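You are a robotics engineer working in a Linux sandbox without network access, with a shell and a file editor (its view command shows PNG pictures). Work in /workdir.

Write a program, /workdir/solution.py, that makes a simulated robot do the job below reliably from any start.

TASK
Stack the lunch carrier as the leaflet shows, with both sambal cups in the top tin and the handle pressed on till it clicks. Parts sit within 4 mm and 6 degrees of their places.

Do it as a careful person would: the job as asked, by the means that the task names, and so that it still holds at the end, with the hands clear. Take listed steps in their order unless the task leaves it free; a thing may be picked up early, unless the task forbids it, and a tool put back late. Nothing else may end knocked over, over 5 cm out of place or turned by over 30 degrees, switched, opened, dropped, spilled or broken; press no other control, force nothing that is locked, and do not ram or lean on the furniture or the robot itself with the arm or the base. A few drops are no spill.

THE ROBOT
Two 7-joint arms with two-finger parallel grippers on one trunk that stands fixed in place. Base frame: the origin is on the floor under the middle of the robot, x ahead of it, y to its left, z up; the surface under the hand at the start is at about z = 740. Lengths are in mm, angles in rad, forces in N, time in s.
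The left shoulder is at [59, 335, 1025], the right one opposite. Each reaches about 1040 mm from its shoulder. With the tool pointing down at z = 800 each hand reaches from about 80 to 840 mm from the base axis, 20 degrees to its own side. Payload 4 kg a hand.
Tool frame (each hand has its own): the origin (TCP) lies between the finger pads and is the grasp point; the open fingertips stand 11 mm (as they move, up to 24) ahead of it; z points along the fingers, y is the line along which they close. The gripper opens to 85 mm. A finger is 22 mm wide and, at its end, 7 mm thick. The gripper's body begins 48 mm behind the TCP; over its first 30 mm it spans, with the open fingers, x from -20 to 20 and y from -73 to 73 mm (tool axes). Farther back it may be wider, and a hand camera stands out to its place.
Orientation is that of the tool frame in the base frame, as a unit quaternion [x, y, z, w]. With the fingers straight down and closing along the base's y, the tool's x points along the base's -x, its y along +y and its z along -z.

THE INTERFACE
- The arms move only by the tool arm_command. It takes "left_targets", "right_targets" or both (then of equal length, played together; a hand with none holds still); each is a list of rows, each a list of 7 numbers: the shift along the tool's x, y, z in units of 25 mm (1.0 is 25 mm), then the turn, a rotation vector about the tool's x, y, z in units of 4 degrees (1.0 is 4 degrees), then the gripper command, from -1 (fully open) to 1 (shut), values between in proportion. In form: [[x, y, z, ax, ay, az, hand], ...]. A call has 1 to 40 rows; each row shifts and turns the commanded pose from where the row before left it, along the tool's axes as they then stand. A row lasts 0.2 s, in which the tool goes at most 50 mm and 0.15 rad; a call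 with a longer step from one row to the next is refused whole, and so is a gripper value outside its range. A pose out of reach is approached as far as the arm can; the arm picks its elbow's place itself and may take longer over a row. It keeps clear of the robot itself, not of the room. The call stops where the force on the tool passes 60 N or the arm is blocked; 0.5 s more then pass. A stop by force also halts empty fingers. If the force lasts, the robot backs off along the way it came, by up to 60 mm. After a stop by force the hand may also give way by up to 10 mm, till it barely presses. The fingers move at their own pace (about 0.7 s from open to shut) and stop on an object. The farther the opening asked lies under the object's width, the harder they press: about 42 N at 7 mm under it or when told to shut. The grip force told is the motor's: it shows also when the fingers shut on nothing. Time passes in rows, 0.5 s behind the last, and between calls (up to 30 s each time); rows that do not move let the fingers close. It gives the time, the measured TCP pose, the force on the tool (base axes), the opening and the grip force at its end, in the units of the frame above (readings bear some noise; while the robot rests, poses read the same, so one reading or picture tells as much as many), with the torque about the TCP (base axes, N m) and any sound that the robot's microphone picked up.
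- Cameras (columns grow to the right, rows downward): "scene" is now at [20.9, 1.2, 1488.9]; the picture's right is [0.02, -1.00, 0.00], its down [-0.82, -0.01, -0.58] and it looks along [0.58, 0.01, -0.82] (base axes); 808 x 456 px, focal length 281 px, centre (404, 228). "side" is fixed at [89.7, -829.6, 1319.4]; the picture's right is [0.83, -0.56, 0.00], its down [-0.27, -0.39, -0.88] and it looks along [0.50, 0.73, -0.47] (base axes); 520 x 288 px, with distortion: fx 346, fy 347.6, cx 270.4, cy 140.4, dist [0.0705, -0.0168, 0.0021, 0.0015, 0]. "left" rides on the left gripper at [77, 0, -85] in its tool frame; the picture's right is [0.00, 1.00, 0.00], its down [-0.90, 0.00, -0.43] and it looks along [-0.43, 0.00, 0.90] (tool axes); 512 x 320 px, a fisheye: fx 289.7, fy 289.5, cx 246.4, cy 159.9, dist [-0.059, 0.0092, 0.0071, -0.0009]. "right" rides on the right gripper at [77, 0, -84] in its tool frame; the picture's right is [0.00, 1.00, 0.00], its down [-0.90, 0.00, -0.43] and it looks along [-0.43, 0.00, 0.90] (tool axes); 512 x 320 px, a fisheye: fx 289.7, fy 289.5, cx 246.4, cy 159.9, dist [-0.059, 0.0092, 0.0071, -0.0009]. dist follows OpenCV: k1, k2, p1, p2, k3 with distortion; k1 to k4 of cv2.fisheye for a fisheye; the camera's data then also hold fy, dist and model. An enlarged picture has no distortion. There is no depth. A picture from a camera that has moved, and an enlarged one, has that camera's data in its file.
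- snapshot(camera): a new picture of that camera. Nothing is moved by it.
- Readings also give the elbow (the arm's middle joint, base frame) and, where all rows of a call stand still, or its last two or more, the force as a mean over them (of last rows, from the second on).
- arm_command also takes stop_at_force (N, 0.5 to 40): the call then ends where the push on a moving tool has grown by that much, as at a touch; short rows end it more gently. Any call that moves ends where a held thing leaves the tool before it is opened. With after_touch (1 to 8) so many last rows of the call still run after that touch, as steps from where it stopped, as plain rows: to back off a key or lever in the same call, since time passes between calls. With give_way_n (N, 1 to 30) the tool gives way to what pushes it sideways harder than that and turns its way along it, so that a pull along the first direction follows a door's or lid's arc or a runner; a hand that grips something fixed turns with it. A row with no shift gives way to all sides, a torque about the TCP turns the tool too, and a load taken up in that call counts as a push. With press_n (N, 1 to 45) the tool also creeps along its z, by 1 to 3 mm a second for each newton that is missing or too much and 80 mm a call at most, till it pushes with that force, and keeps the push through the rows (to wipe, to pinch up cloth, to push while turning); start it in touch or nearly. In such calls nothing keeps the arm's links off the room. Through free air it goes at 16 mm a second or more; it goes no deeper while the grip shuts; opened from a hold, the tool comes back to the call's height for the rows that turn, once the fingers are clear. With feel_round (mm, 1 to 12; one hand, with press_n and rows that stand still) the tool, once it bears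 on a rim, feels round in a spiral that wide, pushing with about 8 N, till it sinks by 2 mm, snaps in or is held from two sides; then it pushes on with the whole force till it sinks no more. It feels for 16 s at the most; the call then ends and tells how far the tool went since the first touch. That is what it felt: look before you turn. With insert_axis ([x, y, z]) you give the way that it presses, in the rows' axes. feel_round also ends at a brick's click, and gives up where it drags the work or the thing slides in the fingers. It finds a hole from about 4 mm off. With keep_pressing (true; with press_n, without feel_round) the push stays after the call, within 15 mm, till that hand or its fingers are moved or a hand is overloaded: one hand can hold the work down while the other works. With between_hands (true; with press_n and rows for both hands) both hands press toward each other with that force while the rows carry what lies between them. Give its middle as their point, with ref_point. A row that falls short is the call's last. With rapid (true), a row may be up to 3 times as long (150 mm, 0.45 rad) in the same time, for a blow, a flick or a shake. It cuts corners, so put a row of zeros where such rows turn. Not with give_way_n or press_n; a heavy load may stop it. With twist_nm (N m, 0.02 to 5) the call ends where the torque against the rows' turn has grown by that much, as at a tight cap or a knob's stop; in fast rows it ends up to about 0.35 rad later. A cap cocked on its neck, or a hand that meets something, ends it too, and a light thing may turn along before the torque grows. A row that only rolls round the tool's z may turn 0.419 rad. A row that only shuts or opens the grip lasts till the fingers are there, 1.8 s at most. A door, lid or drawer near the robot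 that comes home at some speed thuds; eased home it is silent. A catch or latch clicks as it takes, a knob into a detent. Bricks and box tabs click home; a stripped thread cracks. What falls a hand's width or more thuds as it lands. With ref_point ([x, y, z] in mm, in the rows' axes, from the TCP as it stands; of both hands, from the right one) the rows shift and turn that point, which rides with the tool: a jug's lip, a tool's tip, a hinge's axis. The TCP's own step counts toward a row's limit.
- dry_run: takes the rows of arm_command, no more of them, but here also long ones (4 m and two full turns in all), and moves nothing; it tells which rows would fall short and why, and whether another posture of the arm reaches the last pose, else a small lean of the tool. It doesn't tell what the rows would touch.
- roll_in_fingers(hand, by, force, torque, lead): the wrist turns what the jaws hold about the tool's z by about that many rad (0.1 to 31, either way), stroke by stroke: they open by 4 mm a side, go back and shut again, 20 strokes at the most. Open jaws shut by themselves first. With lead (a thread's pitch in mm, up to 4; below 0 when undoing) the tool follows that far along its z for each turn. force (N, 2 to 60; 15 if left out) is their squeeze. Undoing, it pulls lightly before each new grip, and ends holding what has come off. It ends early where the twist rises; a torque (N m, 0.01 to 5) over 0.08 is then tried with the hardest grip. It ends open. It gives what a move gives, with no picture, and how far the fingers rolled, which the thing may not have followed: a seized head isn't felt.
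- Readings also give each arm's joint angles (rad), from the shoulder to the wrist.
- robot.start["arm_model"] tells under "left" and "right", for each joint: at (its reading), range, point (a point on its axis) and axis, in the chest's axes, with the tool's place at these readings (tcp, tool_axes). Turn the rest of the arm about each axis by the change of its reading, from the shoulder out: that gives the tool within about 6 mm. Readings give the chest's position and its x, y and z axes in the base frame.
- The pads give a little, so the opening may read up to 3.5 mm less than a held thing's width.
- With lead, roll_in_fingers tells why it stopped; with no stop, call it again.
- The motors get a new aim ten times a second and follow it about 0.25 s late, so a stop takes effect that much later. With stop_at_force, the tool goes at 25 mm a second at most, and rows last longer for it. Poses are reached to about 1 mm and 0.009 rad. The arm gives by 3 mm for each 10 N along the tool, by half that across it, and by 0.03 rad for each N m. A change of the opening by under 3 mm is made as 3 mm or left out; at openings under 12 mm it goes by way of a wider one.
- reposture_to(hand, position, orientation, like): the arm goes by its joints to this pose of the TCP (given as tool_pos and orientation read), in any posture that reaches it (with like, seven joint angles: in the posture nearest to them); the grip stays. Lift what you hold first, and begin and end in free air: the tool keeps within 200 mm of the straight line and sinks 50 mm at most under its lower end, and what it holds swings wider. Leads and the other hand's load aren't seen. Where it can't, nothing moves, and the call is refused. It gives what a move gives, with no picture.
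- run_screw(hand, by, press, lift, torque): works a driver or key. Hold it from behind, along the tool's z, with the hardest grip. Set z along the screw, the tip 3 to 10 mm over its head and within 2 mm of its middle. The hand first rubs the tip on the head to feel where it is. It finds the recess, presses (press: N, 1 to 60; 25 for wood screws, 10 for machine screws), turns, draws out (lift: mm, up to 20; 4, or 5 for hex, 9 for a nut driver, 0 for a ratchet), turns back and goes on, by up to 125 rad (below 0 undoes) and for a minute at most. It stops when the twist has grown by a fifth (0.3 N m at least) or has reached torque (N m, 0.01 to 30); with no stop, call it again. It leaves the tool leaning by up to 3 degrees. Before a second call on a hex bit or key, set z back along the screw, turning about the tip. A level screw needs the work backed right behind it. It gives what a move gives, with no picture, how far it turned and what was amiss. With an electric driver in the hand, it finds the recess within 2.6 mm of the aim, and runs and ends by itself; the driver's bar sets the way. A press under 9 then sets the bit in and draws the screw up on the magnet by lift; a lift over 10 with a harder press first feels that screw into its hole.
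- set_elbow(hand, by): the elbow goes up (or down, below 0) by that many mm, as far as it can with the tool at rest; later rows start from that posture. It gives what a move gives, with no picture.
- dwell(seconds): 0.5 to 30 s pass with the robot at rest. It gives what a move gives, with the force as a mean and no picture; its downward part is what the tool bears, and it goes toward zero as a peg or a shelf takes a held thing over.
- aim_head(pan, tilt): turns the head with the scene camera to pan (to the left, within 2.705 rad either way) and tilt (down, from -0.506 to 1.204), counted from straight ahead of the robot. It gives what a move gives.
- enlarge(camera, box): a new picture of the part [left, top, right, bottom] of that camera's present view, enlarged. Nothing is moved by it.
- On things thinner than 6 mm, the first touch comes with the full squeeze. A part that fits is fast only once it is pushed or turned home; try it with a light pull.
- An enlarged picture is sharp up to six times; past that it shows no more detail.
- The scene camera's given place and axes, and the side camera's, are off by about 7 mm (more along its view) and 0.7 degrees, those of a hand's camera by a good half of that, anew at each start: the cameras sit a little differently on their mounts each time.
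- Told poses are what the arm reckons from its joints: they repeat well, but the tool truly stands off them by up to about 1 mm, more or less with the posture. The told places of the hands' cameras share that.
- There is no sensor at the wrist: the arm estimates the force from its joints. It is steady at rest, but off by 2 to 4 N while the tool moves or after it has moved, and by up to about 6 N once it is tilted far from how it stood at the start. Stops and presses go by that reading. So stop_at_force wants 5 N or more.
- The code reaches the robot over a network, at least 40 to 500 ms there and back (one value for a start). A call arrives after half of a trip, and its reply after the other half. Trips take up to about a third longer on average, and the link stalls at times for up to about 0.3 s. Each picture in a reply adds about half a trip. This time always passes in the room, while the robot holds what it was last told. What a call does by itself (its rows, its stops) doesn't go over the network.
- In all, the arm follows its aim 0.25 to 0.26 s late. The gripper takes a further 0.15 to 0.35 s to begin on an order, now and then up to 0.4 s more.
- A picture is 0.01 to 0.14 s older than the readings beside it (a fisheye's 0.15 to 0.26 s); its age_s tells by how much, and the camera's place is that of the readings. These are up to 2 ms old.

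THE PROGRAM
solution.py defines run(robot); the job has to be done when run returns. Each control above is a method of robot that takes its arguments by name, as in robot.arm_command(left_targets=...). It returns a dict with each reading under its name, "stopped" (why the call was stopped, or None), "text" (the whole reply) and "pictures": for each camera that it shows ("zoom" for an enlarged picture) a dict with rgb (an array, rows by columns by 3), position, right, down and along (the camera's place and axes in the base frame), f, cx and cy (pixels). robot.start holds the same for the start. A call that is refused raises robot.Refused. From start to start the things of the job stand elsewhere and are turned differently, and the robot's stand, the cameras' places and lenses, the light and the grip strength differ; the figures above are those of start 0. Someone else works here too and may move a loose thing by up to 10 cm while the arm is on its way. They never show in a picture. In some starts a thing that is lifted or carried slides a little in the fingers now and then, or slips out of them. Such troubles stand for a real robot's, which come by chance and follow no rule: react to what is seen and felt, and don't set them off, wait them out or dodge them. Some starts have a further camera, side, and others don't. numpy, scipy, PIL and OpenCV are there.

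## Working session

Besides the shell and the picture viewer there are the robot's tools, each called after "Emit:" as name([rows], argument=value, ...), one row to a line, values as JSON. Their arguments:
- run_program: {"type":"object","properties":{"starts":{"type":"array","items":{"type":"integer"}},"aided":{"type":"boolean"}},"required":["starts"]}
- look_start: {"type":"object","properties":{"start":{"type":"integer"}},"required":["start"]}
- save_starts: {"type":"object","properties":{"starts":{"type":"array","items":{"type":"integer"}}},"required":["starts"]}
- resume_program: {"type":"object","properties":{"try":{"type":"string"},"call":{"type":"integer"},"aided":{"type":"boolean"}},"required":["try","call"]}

Start 0 reads:
time: 0.0
left_tool_pos: [411.0, 205.0, 1083.8]
left_orientation: [0.001, 1.0, 0.0, 0.001]
left_contact_force: [0.0, 0.0, 0.0]
left_torque: [0.0, 0.0, 0.0]
left_grip_width: 85.2
left_grip_force: 0.0
left_joint angles: [-0.195, 0.199, -0.658, 1.559, 0.122, 1.424, 2.672]
left_elbow: [135.8, 352.1, 1437.9]
right_tool_pos: [432.4, -156.4, 1077.4]
right_orientation: [0.0, 1.0, 0.001, 0.0]
right_contact_force: [0.0, 0.0, 0.0]
right_torque: [0.0, 0.0, 0.0]
right_grip_width: 85.2
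right_grip_force: 0.1
right_joint angles: [-0.115, 0.326, -0.77, 1.461, 0.227, 1.445, 2.485]
right_elbow: [189.2, -351.9, 1425.0]
chest position: [0.1, -0.0, 1024.9]
chest axes: [[1.0, -0.0002, 0.0], [0.0002, 1.0, 0.0], [0.0, 0.0, 1.0]]
head pan, tilt: [0.016, 0.958]
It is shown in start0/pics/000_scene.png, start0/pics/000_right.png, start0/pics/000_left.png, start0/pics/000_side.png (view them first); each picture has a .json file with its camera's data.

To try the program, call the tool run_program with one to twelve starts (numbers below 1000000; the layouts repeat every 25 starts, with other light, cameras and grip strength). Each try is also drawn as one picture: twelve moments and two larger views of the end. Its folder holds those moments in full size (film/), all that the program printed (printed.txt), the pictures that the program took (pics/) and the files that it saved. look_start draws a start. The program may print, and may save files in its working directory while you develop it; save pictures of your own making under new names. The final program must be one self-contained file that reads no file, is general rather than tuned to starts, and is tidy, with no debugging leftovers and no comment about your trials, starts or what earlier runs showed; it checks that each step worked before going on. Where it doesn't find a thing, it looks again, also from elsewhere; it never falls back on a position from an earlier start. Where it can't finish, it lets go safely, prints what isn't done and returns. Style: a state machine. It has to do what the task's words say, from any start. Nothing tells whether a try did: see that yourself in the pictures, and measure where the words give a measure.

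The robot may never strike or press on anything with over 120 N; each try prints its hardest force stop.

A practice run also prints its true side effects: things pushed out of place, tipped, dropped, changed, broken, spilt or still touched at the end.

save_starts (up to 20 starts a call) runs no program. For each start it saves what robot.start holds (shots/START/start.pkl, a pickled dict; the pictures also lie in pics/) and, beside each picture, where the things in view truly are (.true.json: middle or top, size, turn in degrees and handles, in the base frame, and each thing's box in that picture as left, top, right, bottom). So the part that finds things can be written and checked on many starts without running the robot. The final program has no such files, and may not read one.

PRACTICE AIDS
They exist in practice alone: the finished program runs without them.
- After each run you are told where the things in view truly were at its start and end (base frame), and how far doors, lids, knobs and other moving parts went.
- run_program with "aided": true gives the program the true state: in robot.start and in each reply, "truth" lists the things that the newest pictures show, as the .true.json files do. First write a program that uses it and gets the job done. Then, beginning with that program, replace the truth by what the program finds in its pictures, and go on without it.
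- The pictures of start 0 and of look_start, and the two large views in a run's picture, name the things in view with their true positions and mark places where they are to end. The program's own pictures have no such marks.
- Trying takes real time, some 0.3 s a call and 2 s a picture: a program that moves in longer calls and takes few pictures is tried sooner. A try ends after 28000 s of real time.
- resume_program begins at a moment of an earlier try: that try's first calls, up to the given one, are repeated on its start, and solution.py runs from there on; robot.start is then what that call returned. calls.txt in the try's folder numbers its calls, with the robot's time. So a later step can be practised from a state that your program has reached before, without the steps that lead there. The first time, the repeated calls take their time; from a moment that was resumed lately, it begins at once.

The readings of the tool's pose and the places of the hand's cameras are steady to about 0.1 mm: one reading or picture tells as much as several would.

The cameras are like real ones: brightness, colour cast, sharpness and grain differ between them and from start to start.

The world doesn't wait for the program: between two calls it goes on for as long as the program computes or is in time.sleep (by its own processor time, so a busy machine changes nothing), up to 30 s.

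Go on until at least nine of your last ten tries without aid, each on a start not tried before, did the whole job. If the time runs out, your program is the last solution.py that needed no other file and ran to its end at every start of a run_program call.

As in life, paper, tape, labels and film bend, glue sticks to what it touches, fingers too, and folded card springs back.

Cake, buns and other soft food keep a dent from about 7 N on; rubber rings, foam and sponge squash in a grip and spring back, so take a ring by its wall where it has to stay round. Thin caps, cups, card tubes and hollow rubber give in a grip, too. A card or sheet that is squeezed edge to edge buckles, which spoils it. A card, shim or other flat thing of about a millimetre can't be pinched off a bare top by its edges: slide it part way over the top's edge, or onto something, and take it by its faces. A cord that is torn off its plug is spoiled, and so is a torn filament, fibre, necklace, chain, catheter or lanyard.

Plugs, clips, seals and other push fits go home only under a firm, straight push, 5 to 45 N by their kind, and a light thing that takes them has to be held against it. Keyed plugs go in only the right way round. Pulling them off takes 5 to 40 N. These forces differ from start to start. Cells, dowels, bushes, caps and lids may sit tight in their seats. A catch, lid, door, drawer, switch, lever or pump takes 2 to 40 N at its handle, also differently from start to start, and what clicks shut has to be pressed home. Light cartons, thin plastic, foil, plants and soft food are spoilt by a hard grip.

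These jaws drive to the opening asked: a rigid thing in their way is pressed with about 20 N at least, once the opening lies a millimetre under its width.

```bash
cd /workdir; ls -laR . | head -50; cat start0/pics/*.json; nproc; free -g; python3 -c "import numpy, scipy, cv2, PIL; print(numpy.__version__, scipy.__version__, cv2.__version__, PIL.__version__)"; python3 --version
```

```text
.:
total 16
drwxr-xr-x  4 agent agent 4096 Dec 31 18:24 .
drwxr-xr-x 22 root  root  4096 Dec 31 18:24 ..
drwxr-xr-x  2 agent agent 4096 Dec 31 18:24 pics
drwxr-xr-x  3 agent agent 4096 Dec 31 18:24 start0

./pics:
total 8
drwxr-xr-x 2 agent agent 4096 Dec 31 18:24 .
drwxr-xr-x 4 agent agent 4096 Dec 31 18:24 ..

./start0:
total 12
drwxr-xr-x 3 agent agent 4096 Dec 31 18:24 .
drwxr-xr-x 4 agent agent 4096 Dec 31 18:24 ..
drwxr-xr-x 2 agent agent 4096 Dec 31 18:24 pics

./start0/pics:
total 1372
drwxr-xr-x 2 agent agent   4096 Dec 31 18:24 .
drwxr-xr-x 3 agent agent   4096 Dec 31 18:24 ..
-rw-r--r-- 1 agent agent    266 Jan  1  1970 000_left.json
-rw-r--r-- 1 agent agent 253650 Jan  1  1970 000_left.png
-rw-r--r-- 1 agent agent    270 Jan  1  1970 000_right.json
-rw-r--r-- 1 agent agent 250982 Jan  1  1970 000_right.png
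-rw-r--r-- 1 agent agent    193 Jan  1  1970 000_scene.json
-rw-r--r-- 1 agent agent 632342 Jan  1  1970 000_scene.png
-rw-r--r-- 1 agent agent    272 Jan  1  1970 000_side.json
-rw-r--r-- 1 agent agent 237449 Jan  1  1970 000_side.png
{"position": [334.5, 204.4, 1168.5], "right": [-0.0002, 1.0, 0.0], "down": [0.9021, 0.0002, 0.4316], "along": [0.4316, 0.0001, -0.9021], "f": 289.7, "cx": 246.4, "cy": 159.9, "fy": 289.5, "dist": [-0.059, 0.0092, 0.0071, -0.0009], "model": "fisheye", "age_s": 0.244}{"position": [356.2, -156.3, 1162.0], "right": [-0.0007, 1.0, 0.0011], "down": [0.9025, 0.0002, 0.4307], "along": [0.4307, 0.0012, -0.9025], "f": 289.7, "cx": 246.4, "cy": 159.9, "fy": 289.5, "dist": [-0.059, 0.0092, 0.0071, -0.0009], "model": "fisheye", "age_s": 0.151}{"position": [20.9, 1.2, 1488.9], "right": [0.0154, -0.9999, 0.0], "down": [-0.8177, -0.0126, -0.5754], "along": [0.5754, 0.0089, -0.8178], "f": 281.1, "cx": 404.0, "cy": 228.0, "age_s": 0.038}{"position": [89.7, -829.6, 1319.4], "right": [0.8256, -0.5643, 0.0], "down": [-0.2674, -0.3911, -0.8806], "along": [0.497, 0.727, -0.4738], "f": 346.0, "cx": 270.4, "cy": 140.4, "fy": 347.6, "dist": [0.0705, -0.0168, 0.0021, 0.0015, 0], "model": "radial", "age_s": 0.055}2
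               total        used        free      shared  buff/cache   available
Mem:               3           0           3           0           0           3
Swap:              0           0           0
2.3.5 1.16.1 4.12.0 12.3.0
Python 3.13.15
```

View /workdir/start0/pics/000_scene.png

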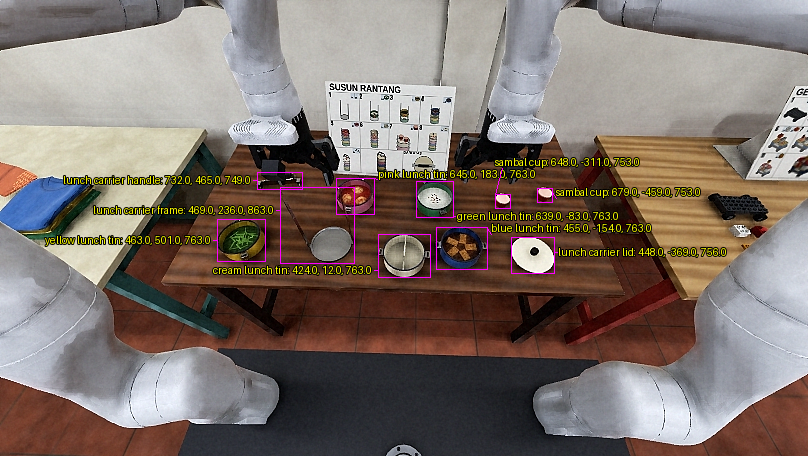

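View /workdir/start0/pics/000_right.png

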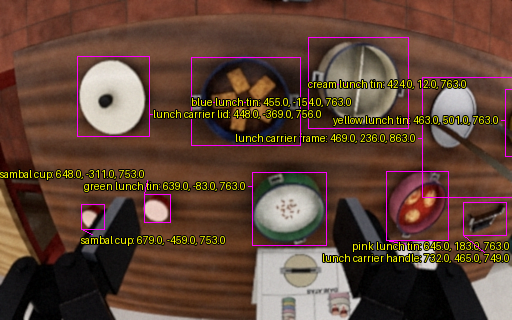

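View /workdir/start0/pics/000_left.png

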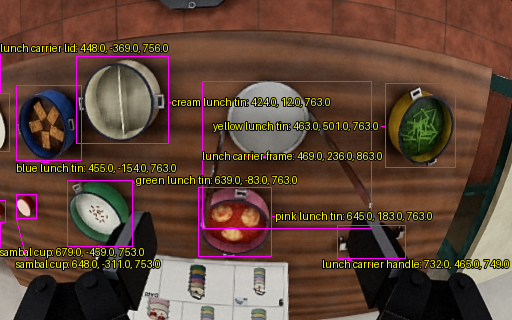

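View /workdir/start0/pics/000_side.png

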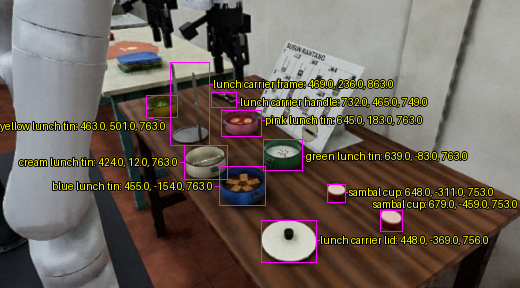

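Emit:
save_starts(starts=[0,1,2,3,4,5,6,7,8,9,10,11,12])

```text
shots/0: start.pkl, pics/000_scene.true.json, pics/000_right.true.json, pics/000_left.true.json, pics/000_side.true.json
shots/1: start.pkl, pics/000_scene.true.json, pics/000_right.true.json, pics/000_left.true.json, pics/000_side.true.json
shots/2: start.pkl, pics/000_scene.true.json, pics/000_right.true.json, pics/000_left.true.json, pics/000_side.true.json
shots/3: start.pkl, pics/000_scene.true.json, pics/000_right.true.json, pics/000_left.true.json, pics/000_side.true.json
shots/4: start.pkl, pics/000_scene.true.json, pics/000_right.true.json, pics/000_left.true.json, pics/000_side.true.json
shots/5: start.pkl, pics/000_scene.true.json, pics/000_right.true.json, pics/000_left.true.json, pics/000_side.true.json
shots/6: start.pkl, pics/000_scene.true.json, pics/000_right.true.json, pics/000_left.true.json, pics/000_side.true.json
shots/7: start.pkl, pics/000_scene.true.json, pics/000_right.true.json, pics/000_left.true.json, pics/000_side.true.json
shots/8: start.pkl, pics/000_scene.true.json, pics/000_right.true.json, pics/000_left.true.json, pics/000_side.true.json
shots/9: start.pkl, pics/000_scene.true.json, pics/000_right.true.json, pics/000_left.true.json, pics/000_side.true.json
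shots/10: start.pkl, pics/000_scene.true.json, pics/000_right.true.json, pics/000_left.true.json, pics/000_side.true.json
shots/11: start.pkl, pics/000_scene.true.json, pics/000_right.true.json, pics/000_left.true.json, pics/000_side.true.json
shots/12: start.pkl, pics/000_scene.true.json, pics/000_right.true.json, pics/000_left.true.json, pics/000_side.true.json
```

```bash
cd /workdir; ls -R shots | head -40; cat shots/0/pics/*scene*.true.json; python3 -c "
import pickle
d=pickle.load(open('shots/0/start.pkl','rb'))
for k,v in d.items():
    if k!='pictures': print(k,':',v)
for k,v in d['pictures'].items(): print(k,{a:(b if a!='rgb' else b.shape) for a,b in v.items()})
"
```

```text
shots:
0
1
10
11
12
2
3
4
5
6
7
8
9

shots/0:
pics
start.pkl

shots/0/pics:
000_left.json
000_left.png
000_left.true.json
000_right.json
000_right.png
000_right.true.json
000_scene.json
000_scene.png
000_scene.true.json
000_side.json
000_side.png
000_side.true.json

shots/1:
pics
start.pkl

shots/1/pics:
000_left.json
000_left.png
{"time_s": 0.0, "things": [{"name": "lunch carrier frame", "centre": [469.0, 236.0, 863.0], "size": [139.0, 124.0, 247.0], "yaw": -83.0, "tilt": 0, "foot_top_z": [740.0, 987.0], "box": [280, 187, 354, 263]}, {"name": "green lunch tin", "centre": [639.0, -83.0, 763.0], "size": [147.0, 120.0, 46.0], "yaw": 22.0, "tilt": 0, "foot_top_z": [740.0, 786.0], "box": [416, 181, 453, 217]}, {"name": "yellow lunch tin", "centre": [463.0, 501.0, 763.0], "size": [147.0, 120.0, 46.0], "yaw": 29.0, "tilt": 0, "foot_top_z": [740.0, 786.0], "box": [217, 219, 265, 261]}, {"name": "blue lunch tin", "centre": [455.0, -154.0, 763.0], "size": [147.0, 120.0, 46.0], "yaw": -90.0, "tilt": 0, "foot_top_z": [740.0, 786.0], "box": [436, 227, 487, 269]}, {"name": "pink lunch tin", "centre":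 [645.0, 183.0, 763.0], "size": [147.0, 120.0, 46.0], "yaw": -10.0, "tilt": 0, "foot_top_z": [740.0, 786.0], "box": [336, 178, 374, 214]}, {"name": "cream lunch tin", "centre": [424.0, 12.0, 763.0], "size": [147.0, 120.0, 46.0], "yaw": 88.0, "tilt": 0, "foot_top_z": [740.0, 786.0], "box": [378, 234, 430, 277]}, {"name": "sambal cup", "centre": [679.0, -459.0, 753.0], "size": [44.0, 44.0, 27.0], "yaw": -171.0, "tilt": 0, "foot_top_z": [740.0, 767.0], "box": [537, 188, 552, 202]}, {"name": "sambal cup", "centre": [648.0, -311.0, 753.0], "size": [44.0, 44.0, 27.0], "yaw": 111.0, "tilt": 0, "foot_top_z": [740.0, 767.0], "box": [495, 194, 510, 208]}, {"name": "lunch carrier lid", "centre": [448.0, -369.0, 756.0], "size": [122.0, 122.0, 32.0], "yaw": -25.0, "tilt": 0, "foot_top_z": [740.0, 772.0], "box": [511, 237, 554, 273]}, {"name": "lunch carrier handle", "centre": [732.0, 465.0, 749.0], "size": [147.0, 20.0, 64.0], "yaw": 97.0, "tilt": 93, "foot_top_z": [737.0, 762.0], "box": [257, 172, 302, 189]}]}stopped : None
text : time: 0.0
left_tool_pos: [411.0, 205.0, 1083.8]
left_orientation: [0.001, 1.0, 0.0, 0.001]
left_contact_force: [0.0, 0.0, 0.0]
left_torque: [0.0, 0.0, 0.0]
left_grip_width: 85.2
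left_grip_force: 0.0
left_joint angles: [-0.195, 0.199, -0.658, 1.559, 0.122, 1.424, 2.672]
left_elbow: [135.8, 352.1, 1437.9]
right_tool_pos: [432.4, -156.4, 1077.4]
right_orientation: [0.0, 1.0, 0.001, 0.0]
right_contact_force: [0.0, 0.0, 0.0]
right_torque: [0.0, 0.0, 0.0]
right_grip_width: 85.2
right_grip_force: 0.1
right_joint angles: [-0.115, 0.326, -0.77, 1.461, 0.227, 1.445, 2.485]
right_elbow: [189.2, -351.9, 1425.0]
chest position: [0.1, -0.0, 1024.9]
chest axes: [[1.0, -0.0002, 0.0], [0.0002, 1.0, 0.0], [0.0, 0.0, 1.0]]
head pan, tilt: [0.016, 0.958]
time : 0.0
left_tool_pos : [411.0, 205.0, 1083.8]
left_orientation : [0.001, 1.0, 0.0, 0.001]
left_contact_force : [0.0, 0.0, 0.0]
left_torque : [0.0, 0.0, 0.0]
left_grip_width : 85.2
left_grip_force : 0.0
left_joint angles : [-0.195, 0.199, -0.658, 1.559, 0.122, 1.424, 2.672]
left_elbow : [135.8, 352.1, 1437.9]
right_tool_pos : [432.4, -156.4, 1077.4]
right_orientation : [0.0, 1.0, 0.001, 0.0]
right_contact_force : [0.0, 0.0, 0.0]
right_torque : [0.0, 0.0, 0.0]
right_grip_width : 85.2
right_grip_force : 0.1
right_joint angles : [-0.115, 0.326, -0.77, 1.461, 0.227, 1.445, 2.485]
right_elbow : [189.2, -351.9, 1425.0]
chest position : [0.1, -0.0, 1024.9]
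chest axes : [[1.0, -0.0002, 0.0], [0.0002, 1.0, 0.0], [0.0, 0.0, 1.0]]
head pan, tilt : [0.016, 0.958]
arm_model : {'left': {'at': [-0.19618, 0.19862, -0.65781, 1.55928, 0.1227, 1.42419, 2.67262], 'range': [[-3.05433, 3.05433], [-2.19911, 2.19911], [-3.05433, 3.05433], [0.03491, 2.53073], [-3.05433, 3.05433], [-2.04204, 2.04204], [-3.05433, 3.05433]], 'point': [[60.0, 330.0, -128.4], [59.0, 335.3, 0.0], [98.4, 349.6, 206.2], [136.4, 352.0, 413.3], [317.5, 252.9, 383.8], [410.9, 205.3, 368.5], [411.0, 205.1, 201.0]], 'axis': [[0.0, 0.0, -1.0], [-0.1949, 0.9808, 0.0], [0.1935, 0.0385, 0.9803], [0.4337, 0.8929, -0.1207], [0.8822, -0.4481, -0.1449], [0.4529, 0.8916, 0.0005], [0.0013, -0.0001, -1.0]], 'slides': [False, False, False, False, False, False, False], 'tcp': [411.2, 205.1, 59.0], 'tool_axes': [[-1.0, 0.001, -0.0013], [0.001, 1.0, -0.0001], [0.0013, -0.0001, -1.0]]}, 'right': {'at': [-0.11589, 0.32673, -0.77021, 1.46067, 0.22672, 1.44443, 2.48517], 'range': [[-3.05433, 3.05433], [-2.19911, 2.19911], [-3.05433, 3.05433], [0.03491, 2.53073], [-3.05433, 3.05433], [-2.04204, 2.04204], [-3.05433, 3.05433]], 'point': [[60.0, -330.0, -128.4], [59.4, -335.3, 0.0], [125.7, -349.5, 199.2], [189.1, -352.3, 399.9], [349.3, -221.1, 375.3], [432.5, -156.8, 362.1], [432.5, -156.5, 194.6]], 'axis': [[0.0, 0.0, 1.0], [0.1156, 0.9933, 0.0], [-0.3188, 0.0371, -0.9471], [-0.5721, 0.7892, 0.2235], [-0.7862, -0.6053, 0.1249], [-0.61, 0.7924, 0.0004], [-0.0007, -0.001, 1.0]], 'slides': [False, False, False, False, False, False, False], 'tcp': [432.6, -156.4, 52.6], 'tool_axes': [[-1.0, 0.0004, -0.0007], [0.0004, 1.0, 0.001], [0.0007, 0.001, -1.0]]}}
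scene {'position': array([2.0900e+01, 1.2000e+00, 1.4889e+03]), 'right': array([ 0.0154, -0.9999,  0.    ]), 'down': array([-0.8177, -0.0126, -0.5754]), 'along': array([ 0.5754,  0.0089, -0.8178]), 'f': 281.1, 'cx': 404.0, 'cy': 228.0, 'age_s': 0.038, 'rgb': (456, 808, 3)}
right {'position': array([ 356.2, -156.3, 1162. ]), 'right': array([-7.0e-04,  1.0e+00,  1.1e-03]), 'down': array([9.025e-01, 2.000e-04, 4.307e-01]), 'along': array([ 0.4307,  0.0012, -0.9025]), 'f': 289.7, 'cx': 246.4, 'cy': 159.9, 'fy': 289.5, 'dist': array([-0.059 ,  0.0092,  0.0071, -0.0009]), 'model': 'fisheye', 'age_s': 0.151, 'rgb': (320, 512, 3)}
left {'position': array([ 334.5,  204.4, 1168.5]), 'right': array([-2.e-04,  1.e+00,  0.e+00]), 'down': array([9.021e-01, 2.000e-04, 4.316e-01]), 'along': array([ 4.316e-01,  1.000e-04, -9.021e-01]), 'f': 289.7, 'cx': 246.4, 'cy': 159.9, 'fy': 289.5, 'dist': array([-0.059 ,  0.0092,  0.0071, -0.0009]), 'model': 'fisheye', 'age_s': 0.244, 'rgb': (320, 512, 3)}
side {'position': array([  89.7, -829.6, 1319.4]), 'right': array([ 0.8256, -0.5643,  0.    ]), 'down': array([-0.2674, -0.3911, -0.8806]), 'along': array([ 0.497 ,  0.727 , -0.4738]), 'f': 346.0, 'cx': 270.4, 'cy': 140.4, 'fy': 347.6, 'dist': array([ 0.0705, -0.0168,  0.0021,  0.0015,  0.    ]), 'model': 'radial', 'age_s': 0.055, 'rgb': (288, 520, 3)}
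```

Emit:
save_starts(starts=[13,14,15,16,17,18,19,20,21,22,23,24])

```text
shots/13: start.pkl, pics/000_scene.true.json, pics/000_right.true.json, pics/000_left.true.json, pics/000_side.true.json
shots/14: start.pkl, pics/000_scene.true.json, pics/000_right.true.json, pics/000_left.true.json, pics/000_side.true.json
shots/15: start.pkl, pics/000_scene.true.json, pics/000_right.true.json, pics/000_left.true.json, pics/000_side.true.json
shots/16: start.pkl, pics/000_scene.true.json, pics/000_right.true.json, pics/000_left.true.json, pics/000_side.true.json
shots/17: start.pkl, pics/000_scene.true.json, pics/000_right.true.json, pics/000_left.true.json, pics/000_side.true.json
shots/18: start.pkl, pics/000_scene.true.json, pics/000_right.true.json, pics/000_left.true.json, pics/000_side.true.json
shots/19: start.pkl, pics/000_scene.true.json, pics/000_right.true.json, pics/000_left.true.json, pics/000_side.true.json
shots/20: start.pkl, pics/000_scene.true.json, pics/000_right.true.json, pics/000_left.true.json, pics/000_side.true.json
shots/21: start.pkl, pics/000_scene.true.json, pics/000_right.true.json, pics/000_left.true.json, pics/000_side.true.json
shots/22: start.pkl, pics/000_scene.true.json, pics/000_right.true.json, pics/000_left.true.json, pics/000_side.true.json
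shots/23: start.pkl, pics/000_scene.true.json, pics/000_right.true.json, pics/000_left.true.json, pics/000_side.true.json
shots/24: start.pkl, pics/000_scene.true.json, pics/000_right.true.json, pics/000_left.true.json, pics/000_side.true.json
```

```bash
cd /workdir; cat > summ.py <<'E'
import json,glob,pickle,sys
for s in range(25):
    try: t=json.load(open(f'shots/{s}/pics/000_scene.true.json'))
    except: continue
    d=pickle.load(open(f'shots/{s}/start.pkl','rb'))
    print(s,list(d['pictures']),d['left_tool_pos'],d['right_tool_pos'],d['chest position'],d['head pan, tilt'])
    print('    ','; '.join(f"{x['name'].replace('lunch ','').replace('carrier ','')} {[int(v) for v in x['centre']]} y{int(x['yaw'])}"+(f" t{x['tilt']}" if x['tilt'] else '')+(f" {x['size']}" if 'frame' in x['name'] or 'lid' in x['name'] else '') for x in t['things']))
E
python3 summ.py
```

```text
0 ['scene', 'right', 'left', 'side'] [411.0, 205.0, 1083.8] [432.4, -156.4, 1077.4] [0.1, -0.0, 1024.9] [0.016, 0.958]
     frame [469, 236, 863] y-83 [139.0, 124.0, 247.0]; green tin [639, -83, 763] y22; yellow tin [463, 501, 763] y29; blue tin [455, -154, 763] y-90; pink tin [645, 183, 763] y-10; cream tin [424, 12, 763] y88; sambal cup [679, -459, 753] y-171; sambal cup [648, -311, 753] y111; lid [448, -369, 756] y-25 [122.0, 122.0, 32.0]; handle [732, 465, 749] y97 t93
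1 ['scene', 'right', 'left', 'side'] [502.4, 207.1, 1014.3] [479.8, -255.9, 1015.4] [0.0, 0.1, 1024.8] [0.188, 0.768]
     frame [671, -35, 863] y-84 [139.0, 124.0, 247.0]; green tin [759, -250, 763] y-78; yellow tin [589, 431, 763] y-70; blue tin [561, -223, 763] y-74; pink tin [735, 136, 763] y-169; cream tin [555, 150, 763] y-96; sambal cup [868, -415, 753] y118; sambal cup [733, -569, 753] y-16; lid [551, -413, 756] y-54 [122.0, 122.0, 32.0]; handle [791, 295, 749] y20 t93
2 ['scene', 'right', 'left', 'side'] [469.8, 273.8, 1018.0] [454.7, -69.6, 1036.7] [-0.0, -0.1, 1024.9] [0.22, 0.984]
     frame [595, 136, 863] y94 [139.0, 124.0, 247.0]; green tin [481, -122, 763] y-29; yellow tin [405, 488, 763] y80; blue tin [398, 51, 763] y6; pink tin [595, 346, 763] y29; cream tin [382, 277, 763] y37; sambal cup [600, -281, 753] y97; sambal cup [615, -376, 753] y2; lid [361, -321, 756] y-72 [122.0, 122.0, 32.0]; handle [553, 561, 749] y-70 t93
3 ['scene', 'right', 'left', 'side'] [403.1, 220.2, 1106.3] [421.2, -184.3, 1098.3] [-0.1, -0.1, 1024.8] [0.08, 0.89]
     frame [640, 56, 863] y24 [139.0, 124.0, 247.0]; green tin [601, -132, 763] y-90; yellow tin [469, 465, 763] y-51; blue tin [436, -65, 763] y113; pink tin [585, 259, 763] y115; cream tin [415, 226, 763] y83; sambal cup [728, -220, 753] y139; sambal cup [444, -252, 753] y-81; lid [497, -402, 756] y104 [122.0, 122.0, 32.0]; handle [653, 491, 749] y114 t93
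4 ['scene', 'right', 'left', 'side'] [516.1, 171.6, 1021.0] [433.9, -152.2, 1098.1] [0.1, -0.0, 1024.8] [-0.012, 0.902]
     frame [564, 27, 863] y8 [139.0, 124.0, 247.0]; green tin [691, -199, 763] y-97; yellow tin [603, 481, 763] y172; blue tin [514, -238, 763] y-131; pink tin [704, 208, 763] y154; cream tin [483, 231, 763] y-120; sambal cup [723, -384, 753] y-94; sambal cup [731, -507, 753] y-33; lid [537, -429, 756] y-85 [122.0, 122.0, 32.0]; handle [787, 421, 749] y138 t93
5 ['scene', 'right', 'left', 'side'] [468.7, 275.0, 1034.7] [420.3, -186.9, 1094.3] [0.2, 0.2, 1024.9] [-0.054, 0.948]
     frame [611, 47, 863] y169 [139.0, 124.0, 247.0]; green tin [607, -116, 763] y-11; yellow tin [390, 354, 763] y123; blue tin [382, -106, 763] y-143; pink tin [606, 237, 763] y-9; cream tin [384, 156, 763] y-101; sambal cup [590, -249, 753] y-62; sambal cup [700, -268, 753] y-13; lid [389, -321, 756] y-12 [122.0, 122.0, 32.0]; handle [698, 410, 749] y-125 t93
6 ['scene', 'right', 'left', 'side'] [484.3, 246.7, 1026.8] [419.4, -187.5, 1074.4] [0.1, 0.1, 1024.7] [0.021, 0.866]
     frame [695, 20, 863] y2 [139.0, 124.0, 247.0]; green tin [675, -176, 763] y49; yellow tin [485, 438, 763] y16; blue tin [467, -218, 763] y-164; pink tin [668, 239, 763] y-93; cream tin [493, 49, 763] y-62; sambal cup [741, -353, 753] y-67; sambal cup [622, -407, 753] y76; lid [477, -463, 756] y-159 [122.0, 122.0, 32.0]; handle [726, 421, 749] y-90 t93
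7 ['scene', 'right', 'left', 'side'] [419.8, 187.4, 1079.5] [434.7, -149.3, 1052.2] [0.0, 0.0, 1024.9] [0.161, 0.927]
     frame [615, 114, 863] y-89 [139.0, 124.0, 247.0]; green tin [658, -127, 763] y87; yellow tin [450, 519, 763] y-92; blue tin [459, -144, 763] y-32; pink tin [613, 306, 763] y55; cream tin [400, 159, 763] y-41; sambal cup [640, -435, 753] y-88; sambal cup [838, -216, 753] y159; lid [485, -385, 756] y-177 [122.0, 122.0, 32.0]; handle [658, 512, 749] y-168 t93
8 ['scene', 'right', 'left', 'side'] [469.7, 273.0, 1064.2] [497.8, -217.6, 1058.8] [0.0, -0.0, 1024.7] [0.185, 0.913]
     frame [605, 53, 863] y-119 [139.0, 124.0, 247.0]; green tin [664, -147, 763] y-98; yellow tin [546, 553, 763] y87; blue tin [498, -139, 763] y-77; pink tin [650, 279, 763] y73; cream tin [471, 345, 763] y-81; sambal cup [726, -470, 753] y-42; sambal cup [760, -332, 753] y18; lid [507, -370, 756] y97 [122.0, 122.0, 32.0]; handle [755, 483, 749] y-72 t93
9 ['scene', 'right', 'left', 'side'] [509.4, 190.5, 1012.4] [420.8, -184.9, 1092.0] [0.0, -0.1, 1025.0] [-0.012, 0.909]
     frame [470, -73, 863] y67 [139.0, 124.0, 247.0]; green tin [714, -149, 763] y-104; yellow tin [539, 422, 763] y-100; blue tin [738, -378, 763] y14; pink tin [690, 86, 763] y-100; cream tin [504, 153, 763] y-110; sambal cup [478, -265, 753] y54; sambal cup [602, -460, 753] y-51; lid [457, -438, 756] y9 [122.0, 122.0, 32.0]; handle [826, 276, 749] y-116 t93
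10 ['scene', 'right', 'left', 'side'] [440.9, 129.6, 1084.6] [512.0, -316.8, 1005.7] [-0.1, -0.1, 1024.8] [-0.003, 0.855]
     frame [704, -54, 863] y98 [139.0, 124.0, 247.0]; green tin [655, -226, 763] y175; yellow tin [547, 360, 763] y95; blue tin [474, -211, 763] y107; pink tin [706, 109, 763] y-177; cream tin [515, 178, 763] y-100; sambal cup [762, -486, 753] y130; sambal cup [659, -440, 753] y119; lid [485, -408, 756] y104 [122.0, 122.0, 32.0]; handle [690, 319, 749] y91 t93
11 ['scene', 'right', 'left', 'side'] [440.7, 132.4, 1041.3] [479.9, -255.1, 1073.3] [0.0, -0.0, 1024.8] [0.089, 0.901]
     frame [620, -22, 863] y-114 [139.0, 124.0, 247.0]; green tin [700, -210, 763] y-83; yellow tin [568, 454, 763] y-131; blue tin [484, -230, 763] y-170; pink tin [685, 196, 763] y80; cream tin [512, 255, 763] y77; sambal cup [779, -375, 753] y130; sambal cup [617, -533, 753] y109; lid [552, -409, 756] y-73 [122.0, 122.0, 32.0]; handle [802, 410, 749] y79 t93
12 ['scene', 'right', 'left', 'side'] [513.1, 179.0, 1014.4] [412.5, -203.5, 1079.9] [-0.0, 0.1, 1024.6] [0.031, 0.949]
     frame [498, 73, 863] y-3 [139.0, 124.0, 247.0]; green tin [685, -126, 763] y179; yellow tin [492, 444, 763] y174; blue tin [495, -94, 763] y3; pink tin [707, 248, 763] y-166; cream tin [439, 273, 763] y-27; sambal cup [592, -477, 753] y26; sambal cup [828, -438, 753] y-32; lid [515, -329, 756] y-169 [122.0, 122.0, 32.0]; handle [753, 459, 749] y-132 t93
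13 ['scene', 'right', 'left', 'side'] [447.7, 105.5, 1092.7] [466.7, -279.1, 1078.1] [0.0, 0.0, 1024.8] [-0.103, 0.927]
     frame [635, -85, 863] y163 [139.0, 124.0, 247.0]; green tin [673, -288, 763] y93; yellow tin [476, 275, 763] y-97; blue tin [438, -258, 763] y2; pink tin [645, 159, 763] y-86; cream tin [399, 30, 763] y134; sambal cup [803, -404, 753] y9; sambal cup [552, -238, 753] y90; lid [476, -464, 756] y-80 [122.0, 122.0, 32.0]; handle [707, 375, 749] y99 t93
14 ['scene', 'right', 'left', 'side'] [451.1, 88.4, 1112.5] [403.3, -220.4, 1091.5] [0.0, 0.0, 1024.9] [-0.098, 0.869]
     frame [699, -90, 863] y-2 [139.0, 124.0, 247.0]; green tin [766, -456, 763] y-92; yellow tin [518, 228, 763] y28; blue tin [518, -278, 763] y-126; pink tin [711, 223, 763] y-170; cream tin [468, -29, 763] y-47; sambal cup [678, -214, 753] y28; sambal cup [649, -392, 753] y87; lid [513, -567, 756] y-108 [122.0, 122.0, 32.0]; handle [751, 413, 749] y-131 t93
15 ['scene', 'right', 'left', 'side'] [433.7, 152.4, 1050.3] [474.6, -265.4, 1009.6] [-0.0, 0.0, 1024.9] [-0.138, 0.888]
     frame [655, 0, 863] y8 [139.0, 124.0, 247.0]; green tin [693, -226, 763] y-89; yellow tin [477, 334, 763] y80; blue tin [498, -204, 763] y71; pink tin [689, 210, 763] y51; cream tin [472, 88, 763] y90; sambal cup [759, -379, 753] y-88; sambal cup [848, -504, 753] y18; lid [581, -496, 756] y-51 [122.0, 122.0, 32.0]; handle [816, 406, 749] y34 t93
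16 ['scene', 'right', 'left', 'side'] [409.8, 207.7, 1084.3] [517.6, -164.1, 1004.7] [0.0, -0.2, 1024.8] [0.161, 0.874]
     frame [687, 76, 863] y-112 [139.0, 124.0, 247.0]; green tin [698, -137, 763] y-5; yellow tin [449, 499, 763] y-111; blue tin [517, -162, 763] y115; pink tin [448, 55, 763] y-106; cream tin [503, 298, 763] y100; sambal cup [836, -363, 753] y180; sambal cup [512, -398, 753] y61; lid [619, -331, 756] y-180 [122.0, 122.0, 32.0]; handle [717, 435, 749] y-32 t93
17 ['scene', 'right', 'left', 'side'] [538.0, 75.3, 1048.6] [388.9, -245.5, 1107.6] [-0.1, -0.2, 1024.7] [-0.026, 0.901]
     frame [654, -120, 863] y56 [139.0, 124.0, 247.0]; green tin [619, -299, 763] y-4; yellow tin [499, 352, 763] y69; blue tin [433, -220, 763] y-55; pink tin [670, 64, 763] y6; cream tin [442, 101, 763] y-147; sambal cup [606, -634, 753] y145; sambal cup [434, -517, 753] y150; lid [553, -465, 756] y86 [122.0, 122.0, 32.0]; handle [756, 268, 749] y-124 t93
18 ['scene', 'right', 'left', 'side'] [490.0, 234.8, 1050.9] [441.7, -127.3, 1095.6] [0.1, -0.1, 1024.8] [-0.112, 0.99]
     frame [390, 194, 863] y-11 [139.0, 124.0, 247.0]; green tin [588, -247, 763] y169; yellow tin [476, 420, 763] y83; blue tin [393, -331, 763] y134; pink tin [706, 306, 763] y-93; cream tin [432, -69, 763] y90; sambal cup [545, -373, 753] y-180; sambal cup [686, -485, 753] y-175; lid [430, -523, 756] y-168 [122.0, 122.0, 32.0]; handle [600, 107, 749] y-116 t93
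19 ['scene', 'right', 'left', 'side'] [485.6, 242.8, 1051.1] [513.1, -179.2, 1022.9] [0.2, 0.1, 1024.8] [0.358, 0.892]
     frame [710, 104, 863] y-117 [139.0, 124.0, 247.0]; green tin [663, -132, 763] y146; yellow tin [543, 521, 763] y-144; blue tin [440, -46, 763] y-10; pink tin [707, 315, 763] y161; cream tin [470, 193, 763] y46; sambal cup [561, -383, 753] y55; sambal cup [732, -400, 753] y99; lid [484, -203, 756] y-172 [122.0, 122.0, 32.0]; handle [839, 506, 749] y87 t93
20 ['scene', 'right', 'left', 'side'] [434.1, 151.5, 1078.0] [474.2, -266.1, 1027.6] [0.3, 0.0, 1024.9] [-0.012, 0.956]
     frame [496, 14, 863] y-101 [139.0, 124.0, 247.0]; green tin [597, -216, 763] y3; yellow tin [427, 427, 763] y-177; blue tin [406, -178, 763] y170; pink tin [573, 217, 763] y60; cream tin [400, 218, 763] y-93; sambal cup [807, -255, 753] y42; sambal cup [654, -346, 753] y-11; lid [403, -465, 756] y108 [122.0, 122.0, 32.0]; handle [644, 453, 749] y66 t93
21 ['scene', 'right', 'left', 'side'] [509.3, 189.0, 1017.5] [489.9, -234.8, 1025.4] [0.1, -0.1, 1024.7] [-0.072, 0.97]
     frame [463, 0, 863] y88 [139.0, 124.0, 247.0]; green tin [649, -101, 763] y81; yellow tin [444, 402, 763] y131; blue tin [458, -233, 763] y-87; pink tin [774, 319, 763] y82; cream tin [431, 192, 763] y-146; sambal cup [614, -347, 753] y96; sambal cup [615, -439, 753] y100; lid [439, -465, 756] y-84 [122.0, 122.0, 32.0]; handle [603, 310, 749] y102 t93
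22 ['scene', 'right', 'left', 'side'] [462.0, 286.4, 1063.1] [455.7, -58.8, 1003.3] [-0.1, -0.2, 1025.0] [0.185, 0.897]
     frame [595, 72, 863] y174 [139.0, 124.0, 247.0]; green tin [706, -111, 763] y103; yellow tin [535, 464, 763] y30; blue tin [522, -122, 763] y-111; pink tin [756, 392, 763] y-1; cream tin [487, 281, 763] y-86; sambal cup [733, 146, 753] y-90; sambal cup [718, -277, 753] y-53; lid [576, -332, 756] y-121 [122.0, 122.0, 32.0]; handle [790, 573, 749] y-108 t93
23 ['scene', 'right', 'left', 'side'] [415.0, 197.4, 1080.3] [435.9, -147.7, 1088.5] [0.1, -0.0, 1024.8] [-0.084, 0.972]
     frame [546, 40, 863] y-178 [139.0, 124.0, 247.0]; green tin [564, -149, 763] y-106; yellow tin [419, 420, 763] y12; blue tin [399, -153, 763] y85; pink tin [605, 196, 763] y-170; cream tin [377, 154, 763] y110; sambal cup [741, -248, 753] y-83; sambal cup [550, -332, 753] y-169; lid [402, -389, 756] y142 [122.0, 122.0, 32.0]; handle [646, 390, 749] y-118 t93
24 ['scene', 'right', 'left', 'side'] [498.3, 217.0, 1028.3] [420.1, -188.0, 1092.7] [-0.0, -0.1, 1024.9] [0.073, 0.902]
     frame [675, -32, 863] y89 [139.0, 124.0, 247.0]; green tin [660, -237, 763] y166; yellow tin [446, 370, 763] y165; blue tin [481, -101, 763] y87; pink tin [647, 137, 763] y-12; cream tin [465, 109, 763] y-93; sambal cup [481, -249, 753] y-117; sambal cup [604, -529, 753] y-10; lid [474, -377, 756] y-117 [122.0, 122.0, 32.0]; handle [584, 338, 749] y-87 t93
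```

```bash
cd /workdir; mkdir -p view; python3 -c "
from PIL import Image
import numpy as np
ims=[Image.open(f'shots/{s}/pics/000_scene.png').convert('RGB') for s in [1,2,3,4,5,6]]
W,H=ims[0].size
o=Image.new('RGB',(W*2,H*3))
for i,m in enumerate(ims): o.paste(m,((i%2)*W,(i//2)*H))
o.save('view/a.png')
"
cat > solution.py <<'E'
import numpy as np
def run(robot):
    r=robot.enlarge(camera='scene', box=[320,75,465,180])
    print(r['text'])
    print({k:(v if k!='rgb' else v.shape) for k,v in r['pictures']['zoom'].items()})
    r=robot.enlarge(camera='scene', box=[270,175,370,275])
    r=robot.enlarge(camera='scene', box=[370,215,490,285])
    r=robot.enlarge(camera='left', box=[330,200,430,280])
    r=robot.enlarge(camera='side', box=[140,50,260,190])
    r=robot.enlarge(camera='right', box=[290,20,430,140])
    print(r['text'])
    print({k:(v if k!='rgb' else v.shape) for k,v in r['pictures']['zoom'].items()})
E
```

```text
(no output)
```

View /workdir/view/a.png

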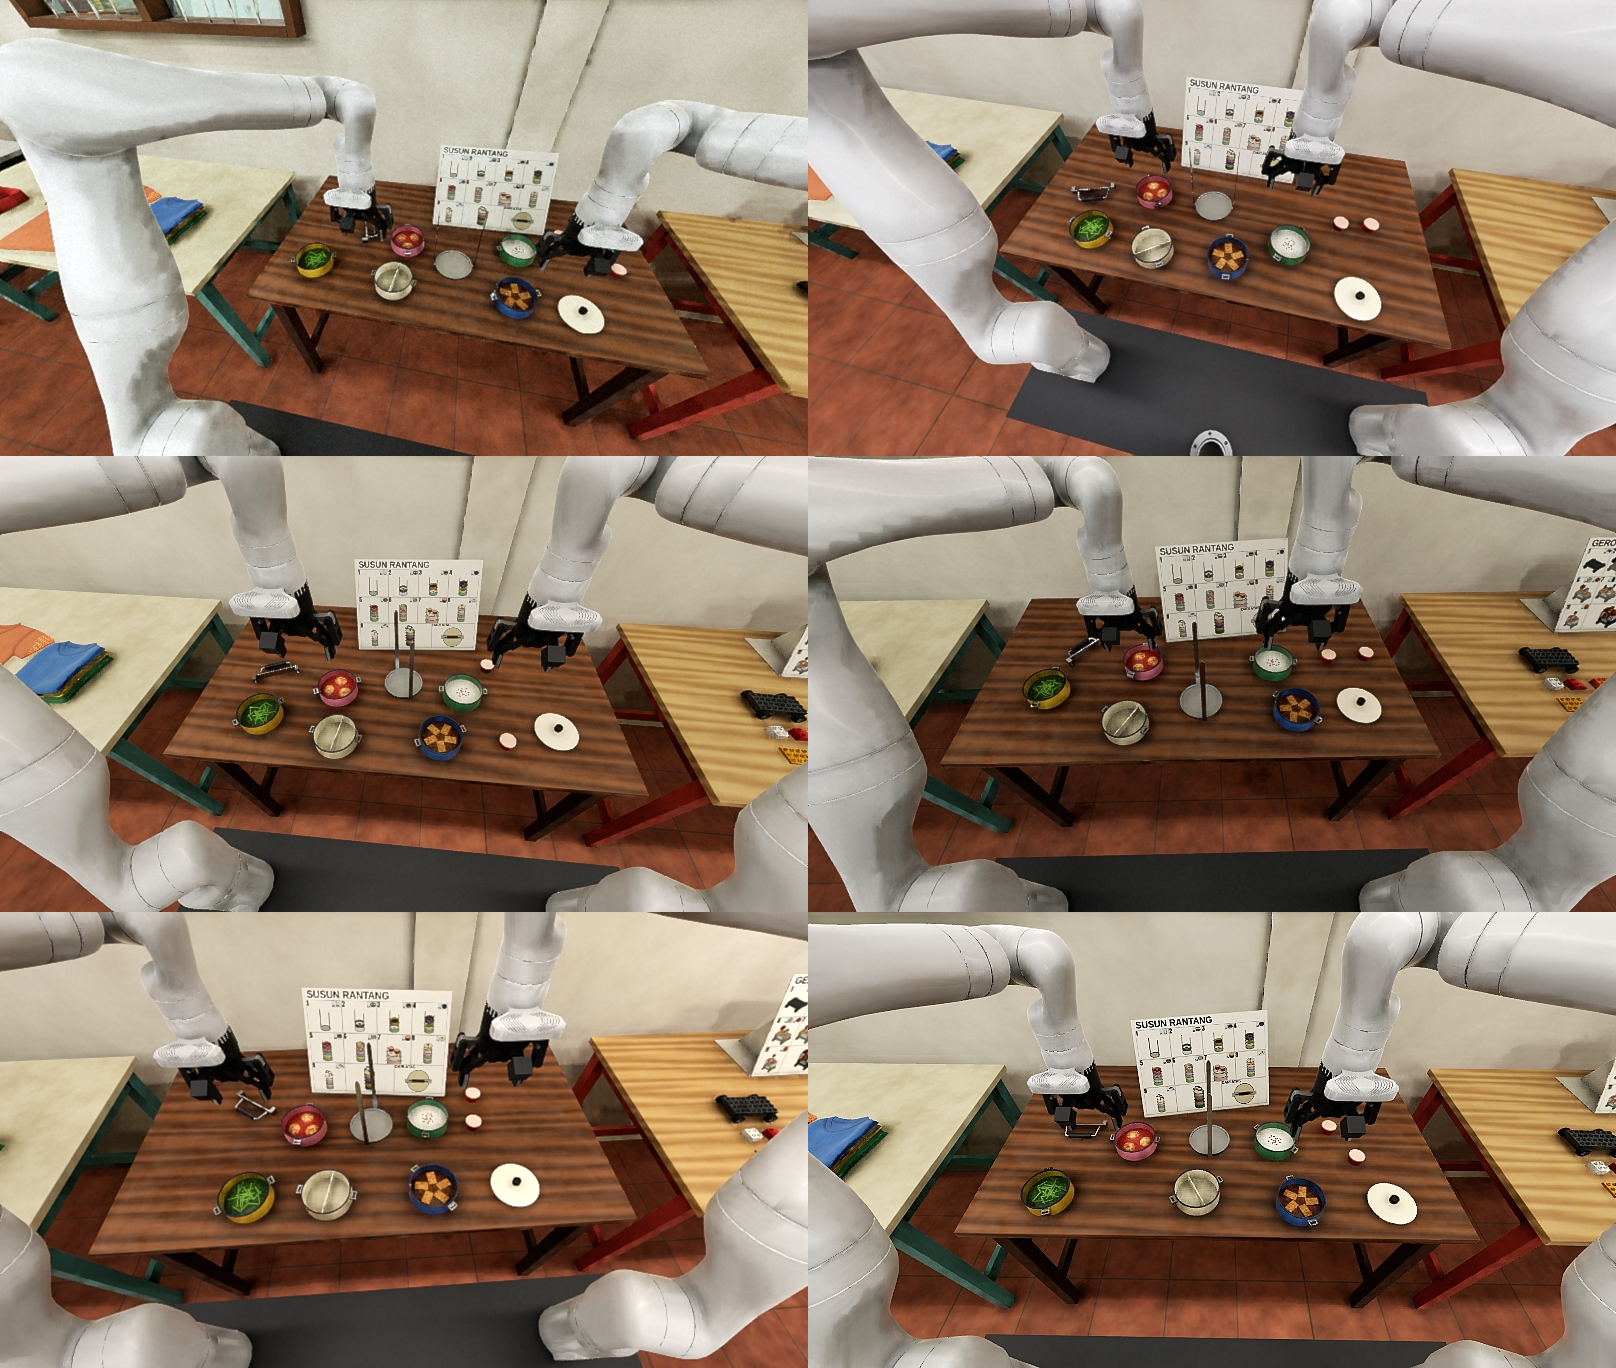

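Emit:
run_program(starts=[0], aided=true)

```text
start 0: the program ran to its end; ended at 1 s after 6 calls; force stops 0; side effects: none; picture: runs/003_start0/film.png
truly, at the start (base frame, mm): lunch carrier frame middle [469.0, 236.0, 863.0], turned -83.0 degrees; green lunch tin middle [639.0, -83.0, 763.0], turned 22.0 degrees; yellow lunch tin middle [463.0, 501.0, 763.0], turned 29.0 degrees; blue lunch tin middle [455.0, -154.0, 763.0], turned -90.0 degrees; pink lunch tin middle [645.0, 183.0, 763.0], turned -10.0 degrees; cream lunch tin middle [424.0, 12.0, 763.0], turned 88.0 degrees; sambal cup middle [679.0, -459.0, 753.0], turned -171.0 degrees; sambal cup middle [648.0, -311.0, 753.0], turned 111.0 degrees; lunch carrier lid middle [448.0, -369.0, 756.0], turned -25.0 degrees; lunch carrier handle middle [732.0, 465.0, 749.0], turned 97.0 degrees
truly, at the end (base frame, mm): lunch carrier frame middle [469.0, 236.0, 863.0], turned -83.0 degrees; green lunch tin middle [639.0, -83.0, 763.0], turned 22.0 degrees; yellow lunch tin middle [463.0, 501.0, 763.0], turned 29.0 degrees; blue lunch tin middle [455.0, -154.0, 763.0], turned -90.0 degrees; pink lunch tin middle [645.0, 183.0, 763.0], turned -10.0 degrees; cream lunch tin middle [424.0, 12.0, 763.0], turned 88.0 degrees; sambal cup middle [679.0, -459.0, 753.0], turned -171.0 degrees; sambal cup middle [648.0, -311.0, 753.0], turned 111.0 degrees; lunch carrier lid middle [448.0, -369.0, 756.0], turned -25.0 degrees; lunch carrier handle middle [732.0, 465.0, 749.0], turned 97.0 degrees
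4.34 times; it has an f, cx and cy of its own
{'position': array([2.0900e+01, 1.2000e+00, 1.4889e+03]), 'right': array([ 0.0156, -0.9999,  0.    ]), 'down': array([-0.8177, -0.0128, -0.5754]), 'along': array([ 0.5754,  0.009 , -0.8178]), 'f': 1220.6, 'cx': 453.9, 'cy': 664.5, 'age_s': 0.028, 'rgb': (456, 808, 3)}
2.49 times; it has an f, cx and cy of its own
{'position': array([ 356.2, -156.2, 1162. ]), 'right': array([-9.0e-04,  1.0e+00,  1.1e-03]), 'down': array([9.025e-01, 4.000e-04, 4.308e-01]), 'along': array([ 0.4308,  0.0013, -0.9025]), 'f': 722.5, 'cx': -110.0, 'cy': 518.0, 'age_s': 0.183, 'rgb': (512, 512, 3)}
```

```bash
cd /workdir; ls -R runs | head -40; cat runs/003_start0/printed.txt; cat runs/003_start0/calls.txt
```

```text
runs:
003_start0

runs/003_start0:
calls.txt
film
film.png
pics
printed.txt
solution.py

runs/003_start0/film:
00_0s.png
01_0s.png
02_0s.png
03_0s.png
04_0s.png
05_0s.png
06_1s.png
07_1s.png
08_1s.png
09_1s.png
10_1s.png
11_1s.png

runs/003_start0/pics:
000_left.json
000_left.png
000_right.json
000_right.png
000_scene.json
000_scene.png
000_side.json
000_side.png
001_zoom.json
001_zoom.png
002_zoom.json
002_zoom.png
003_zoom.json
003_zoom.png
4.34 times; it has an f, cx and cy of its own
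{'position': array([2.0900e+01, 1.2000e+00, 1.4889e+03]), 'right': array([ 0.0156, -0.9999,  0.    ]), 'down': array([-0.8177, -0.0128, -0.5754]), 'along': array([ 0.5754,  0.009 , -0.8178]), 'f': 1220.6, 'cx': 453.9, 'cy': 664.5, 'age_s': 0.028, 'rgb': (456, 808, 3)}
2.49 times; it has an f, cx and cy of its own
{'position': array([ 356.2, -156.2, 1162. ]), 'right': array([-9.0e-04,  1.0e+00,  1.1e-03]), 'down': array([9.025e-01, 4.000e-04, 4.308e-01]), 'along': array([ 0.4308,  0.0013, -0.9025]), 'f': 722.5, 'cx': -110.0, 'cy': 518.0, 'age_s': 0.183, 'rgb': (512, 512, 3)}
1 0.1 s enlarge
2 0.2 s enlarge
3 0.4 s enlarge
4 0.6 s enlarge
5 0.7 s enlarge
6 0.9 s enlarge
```

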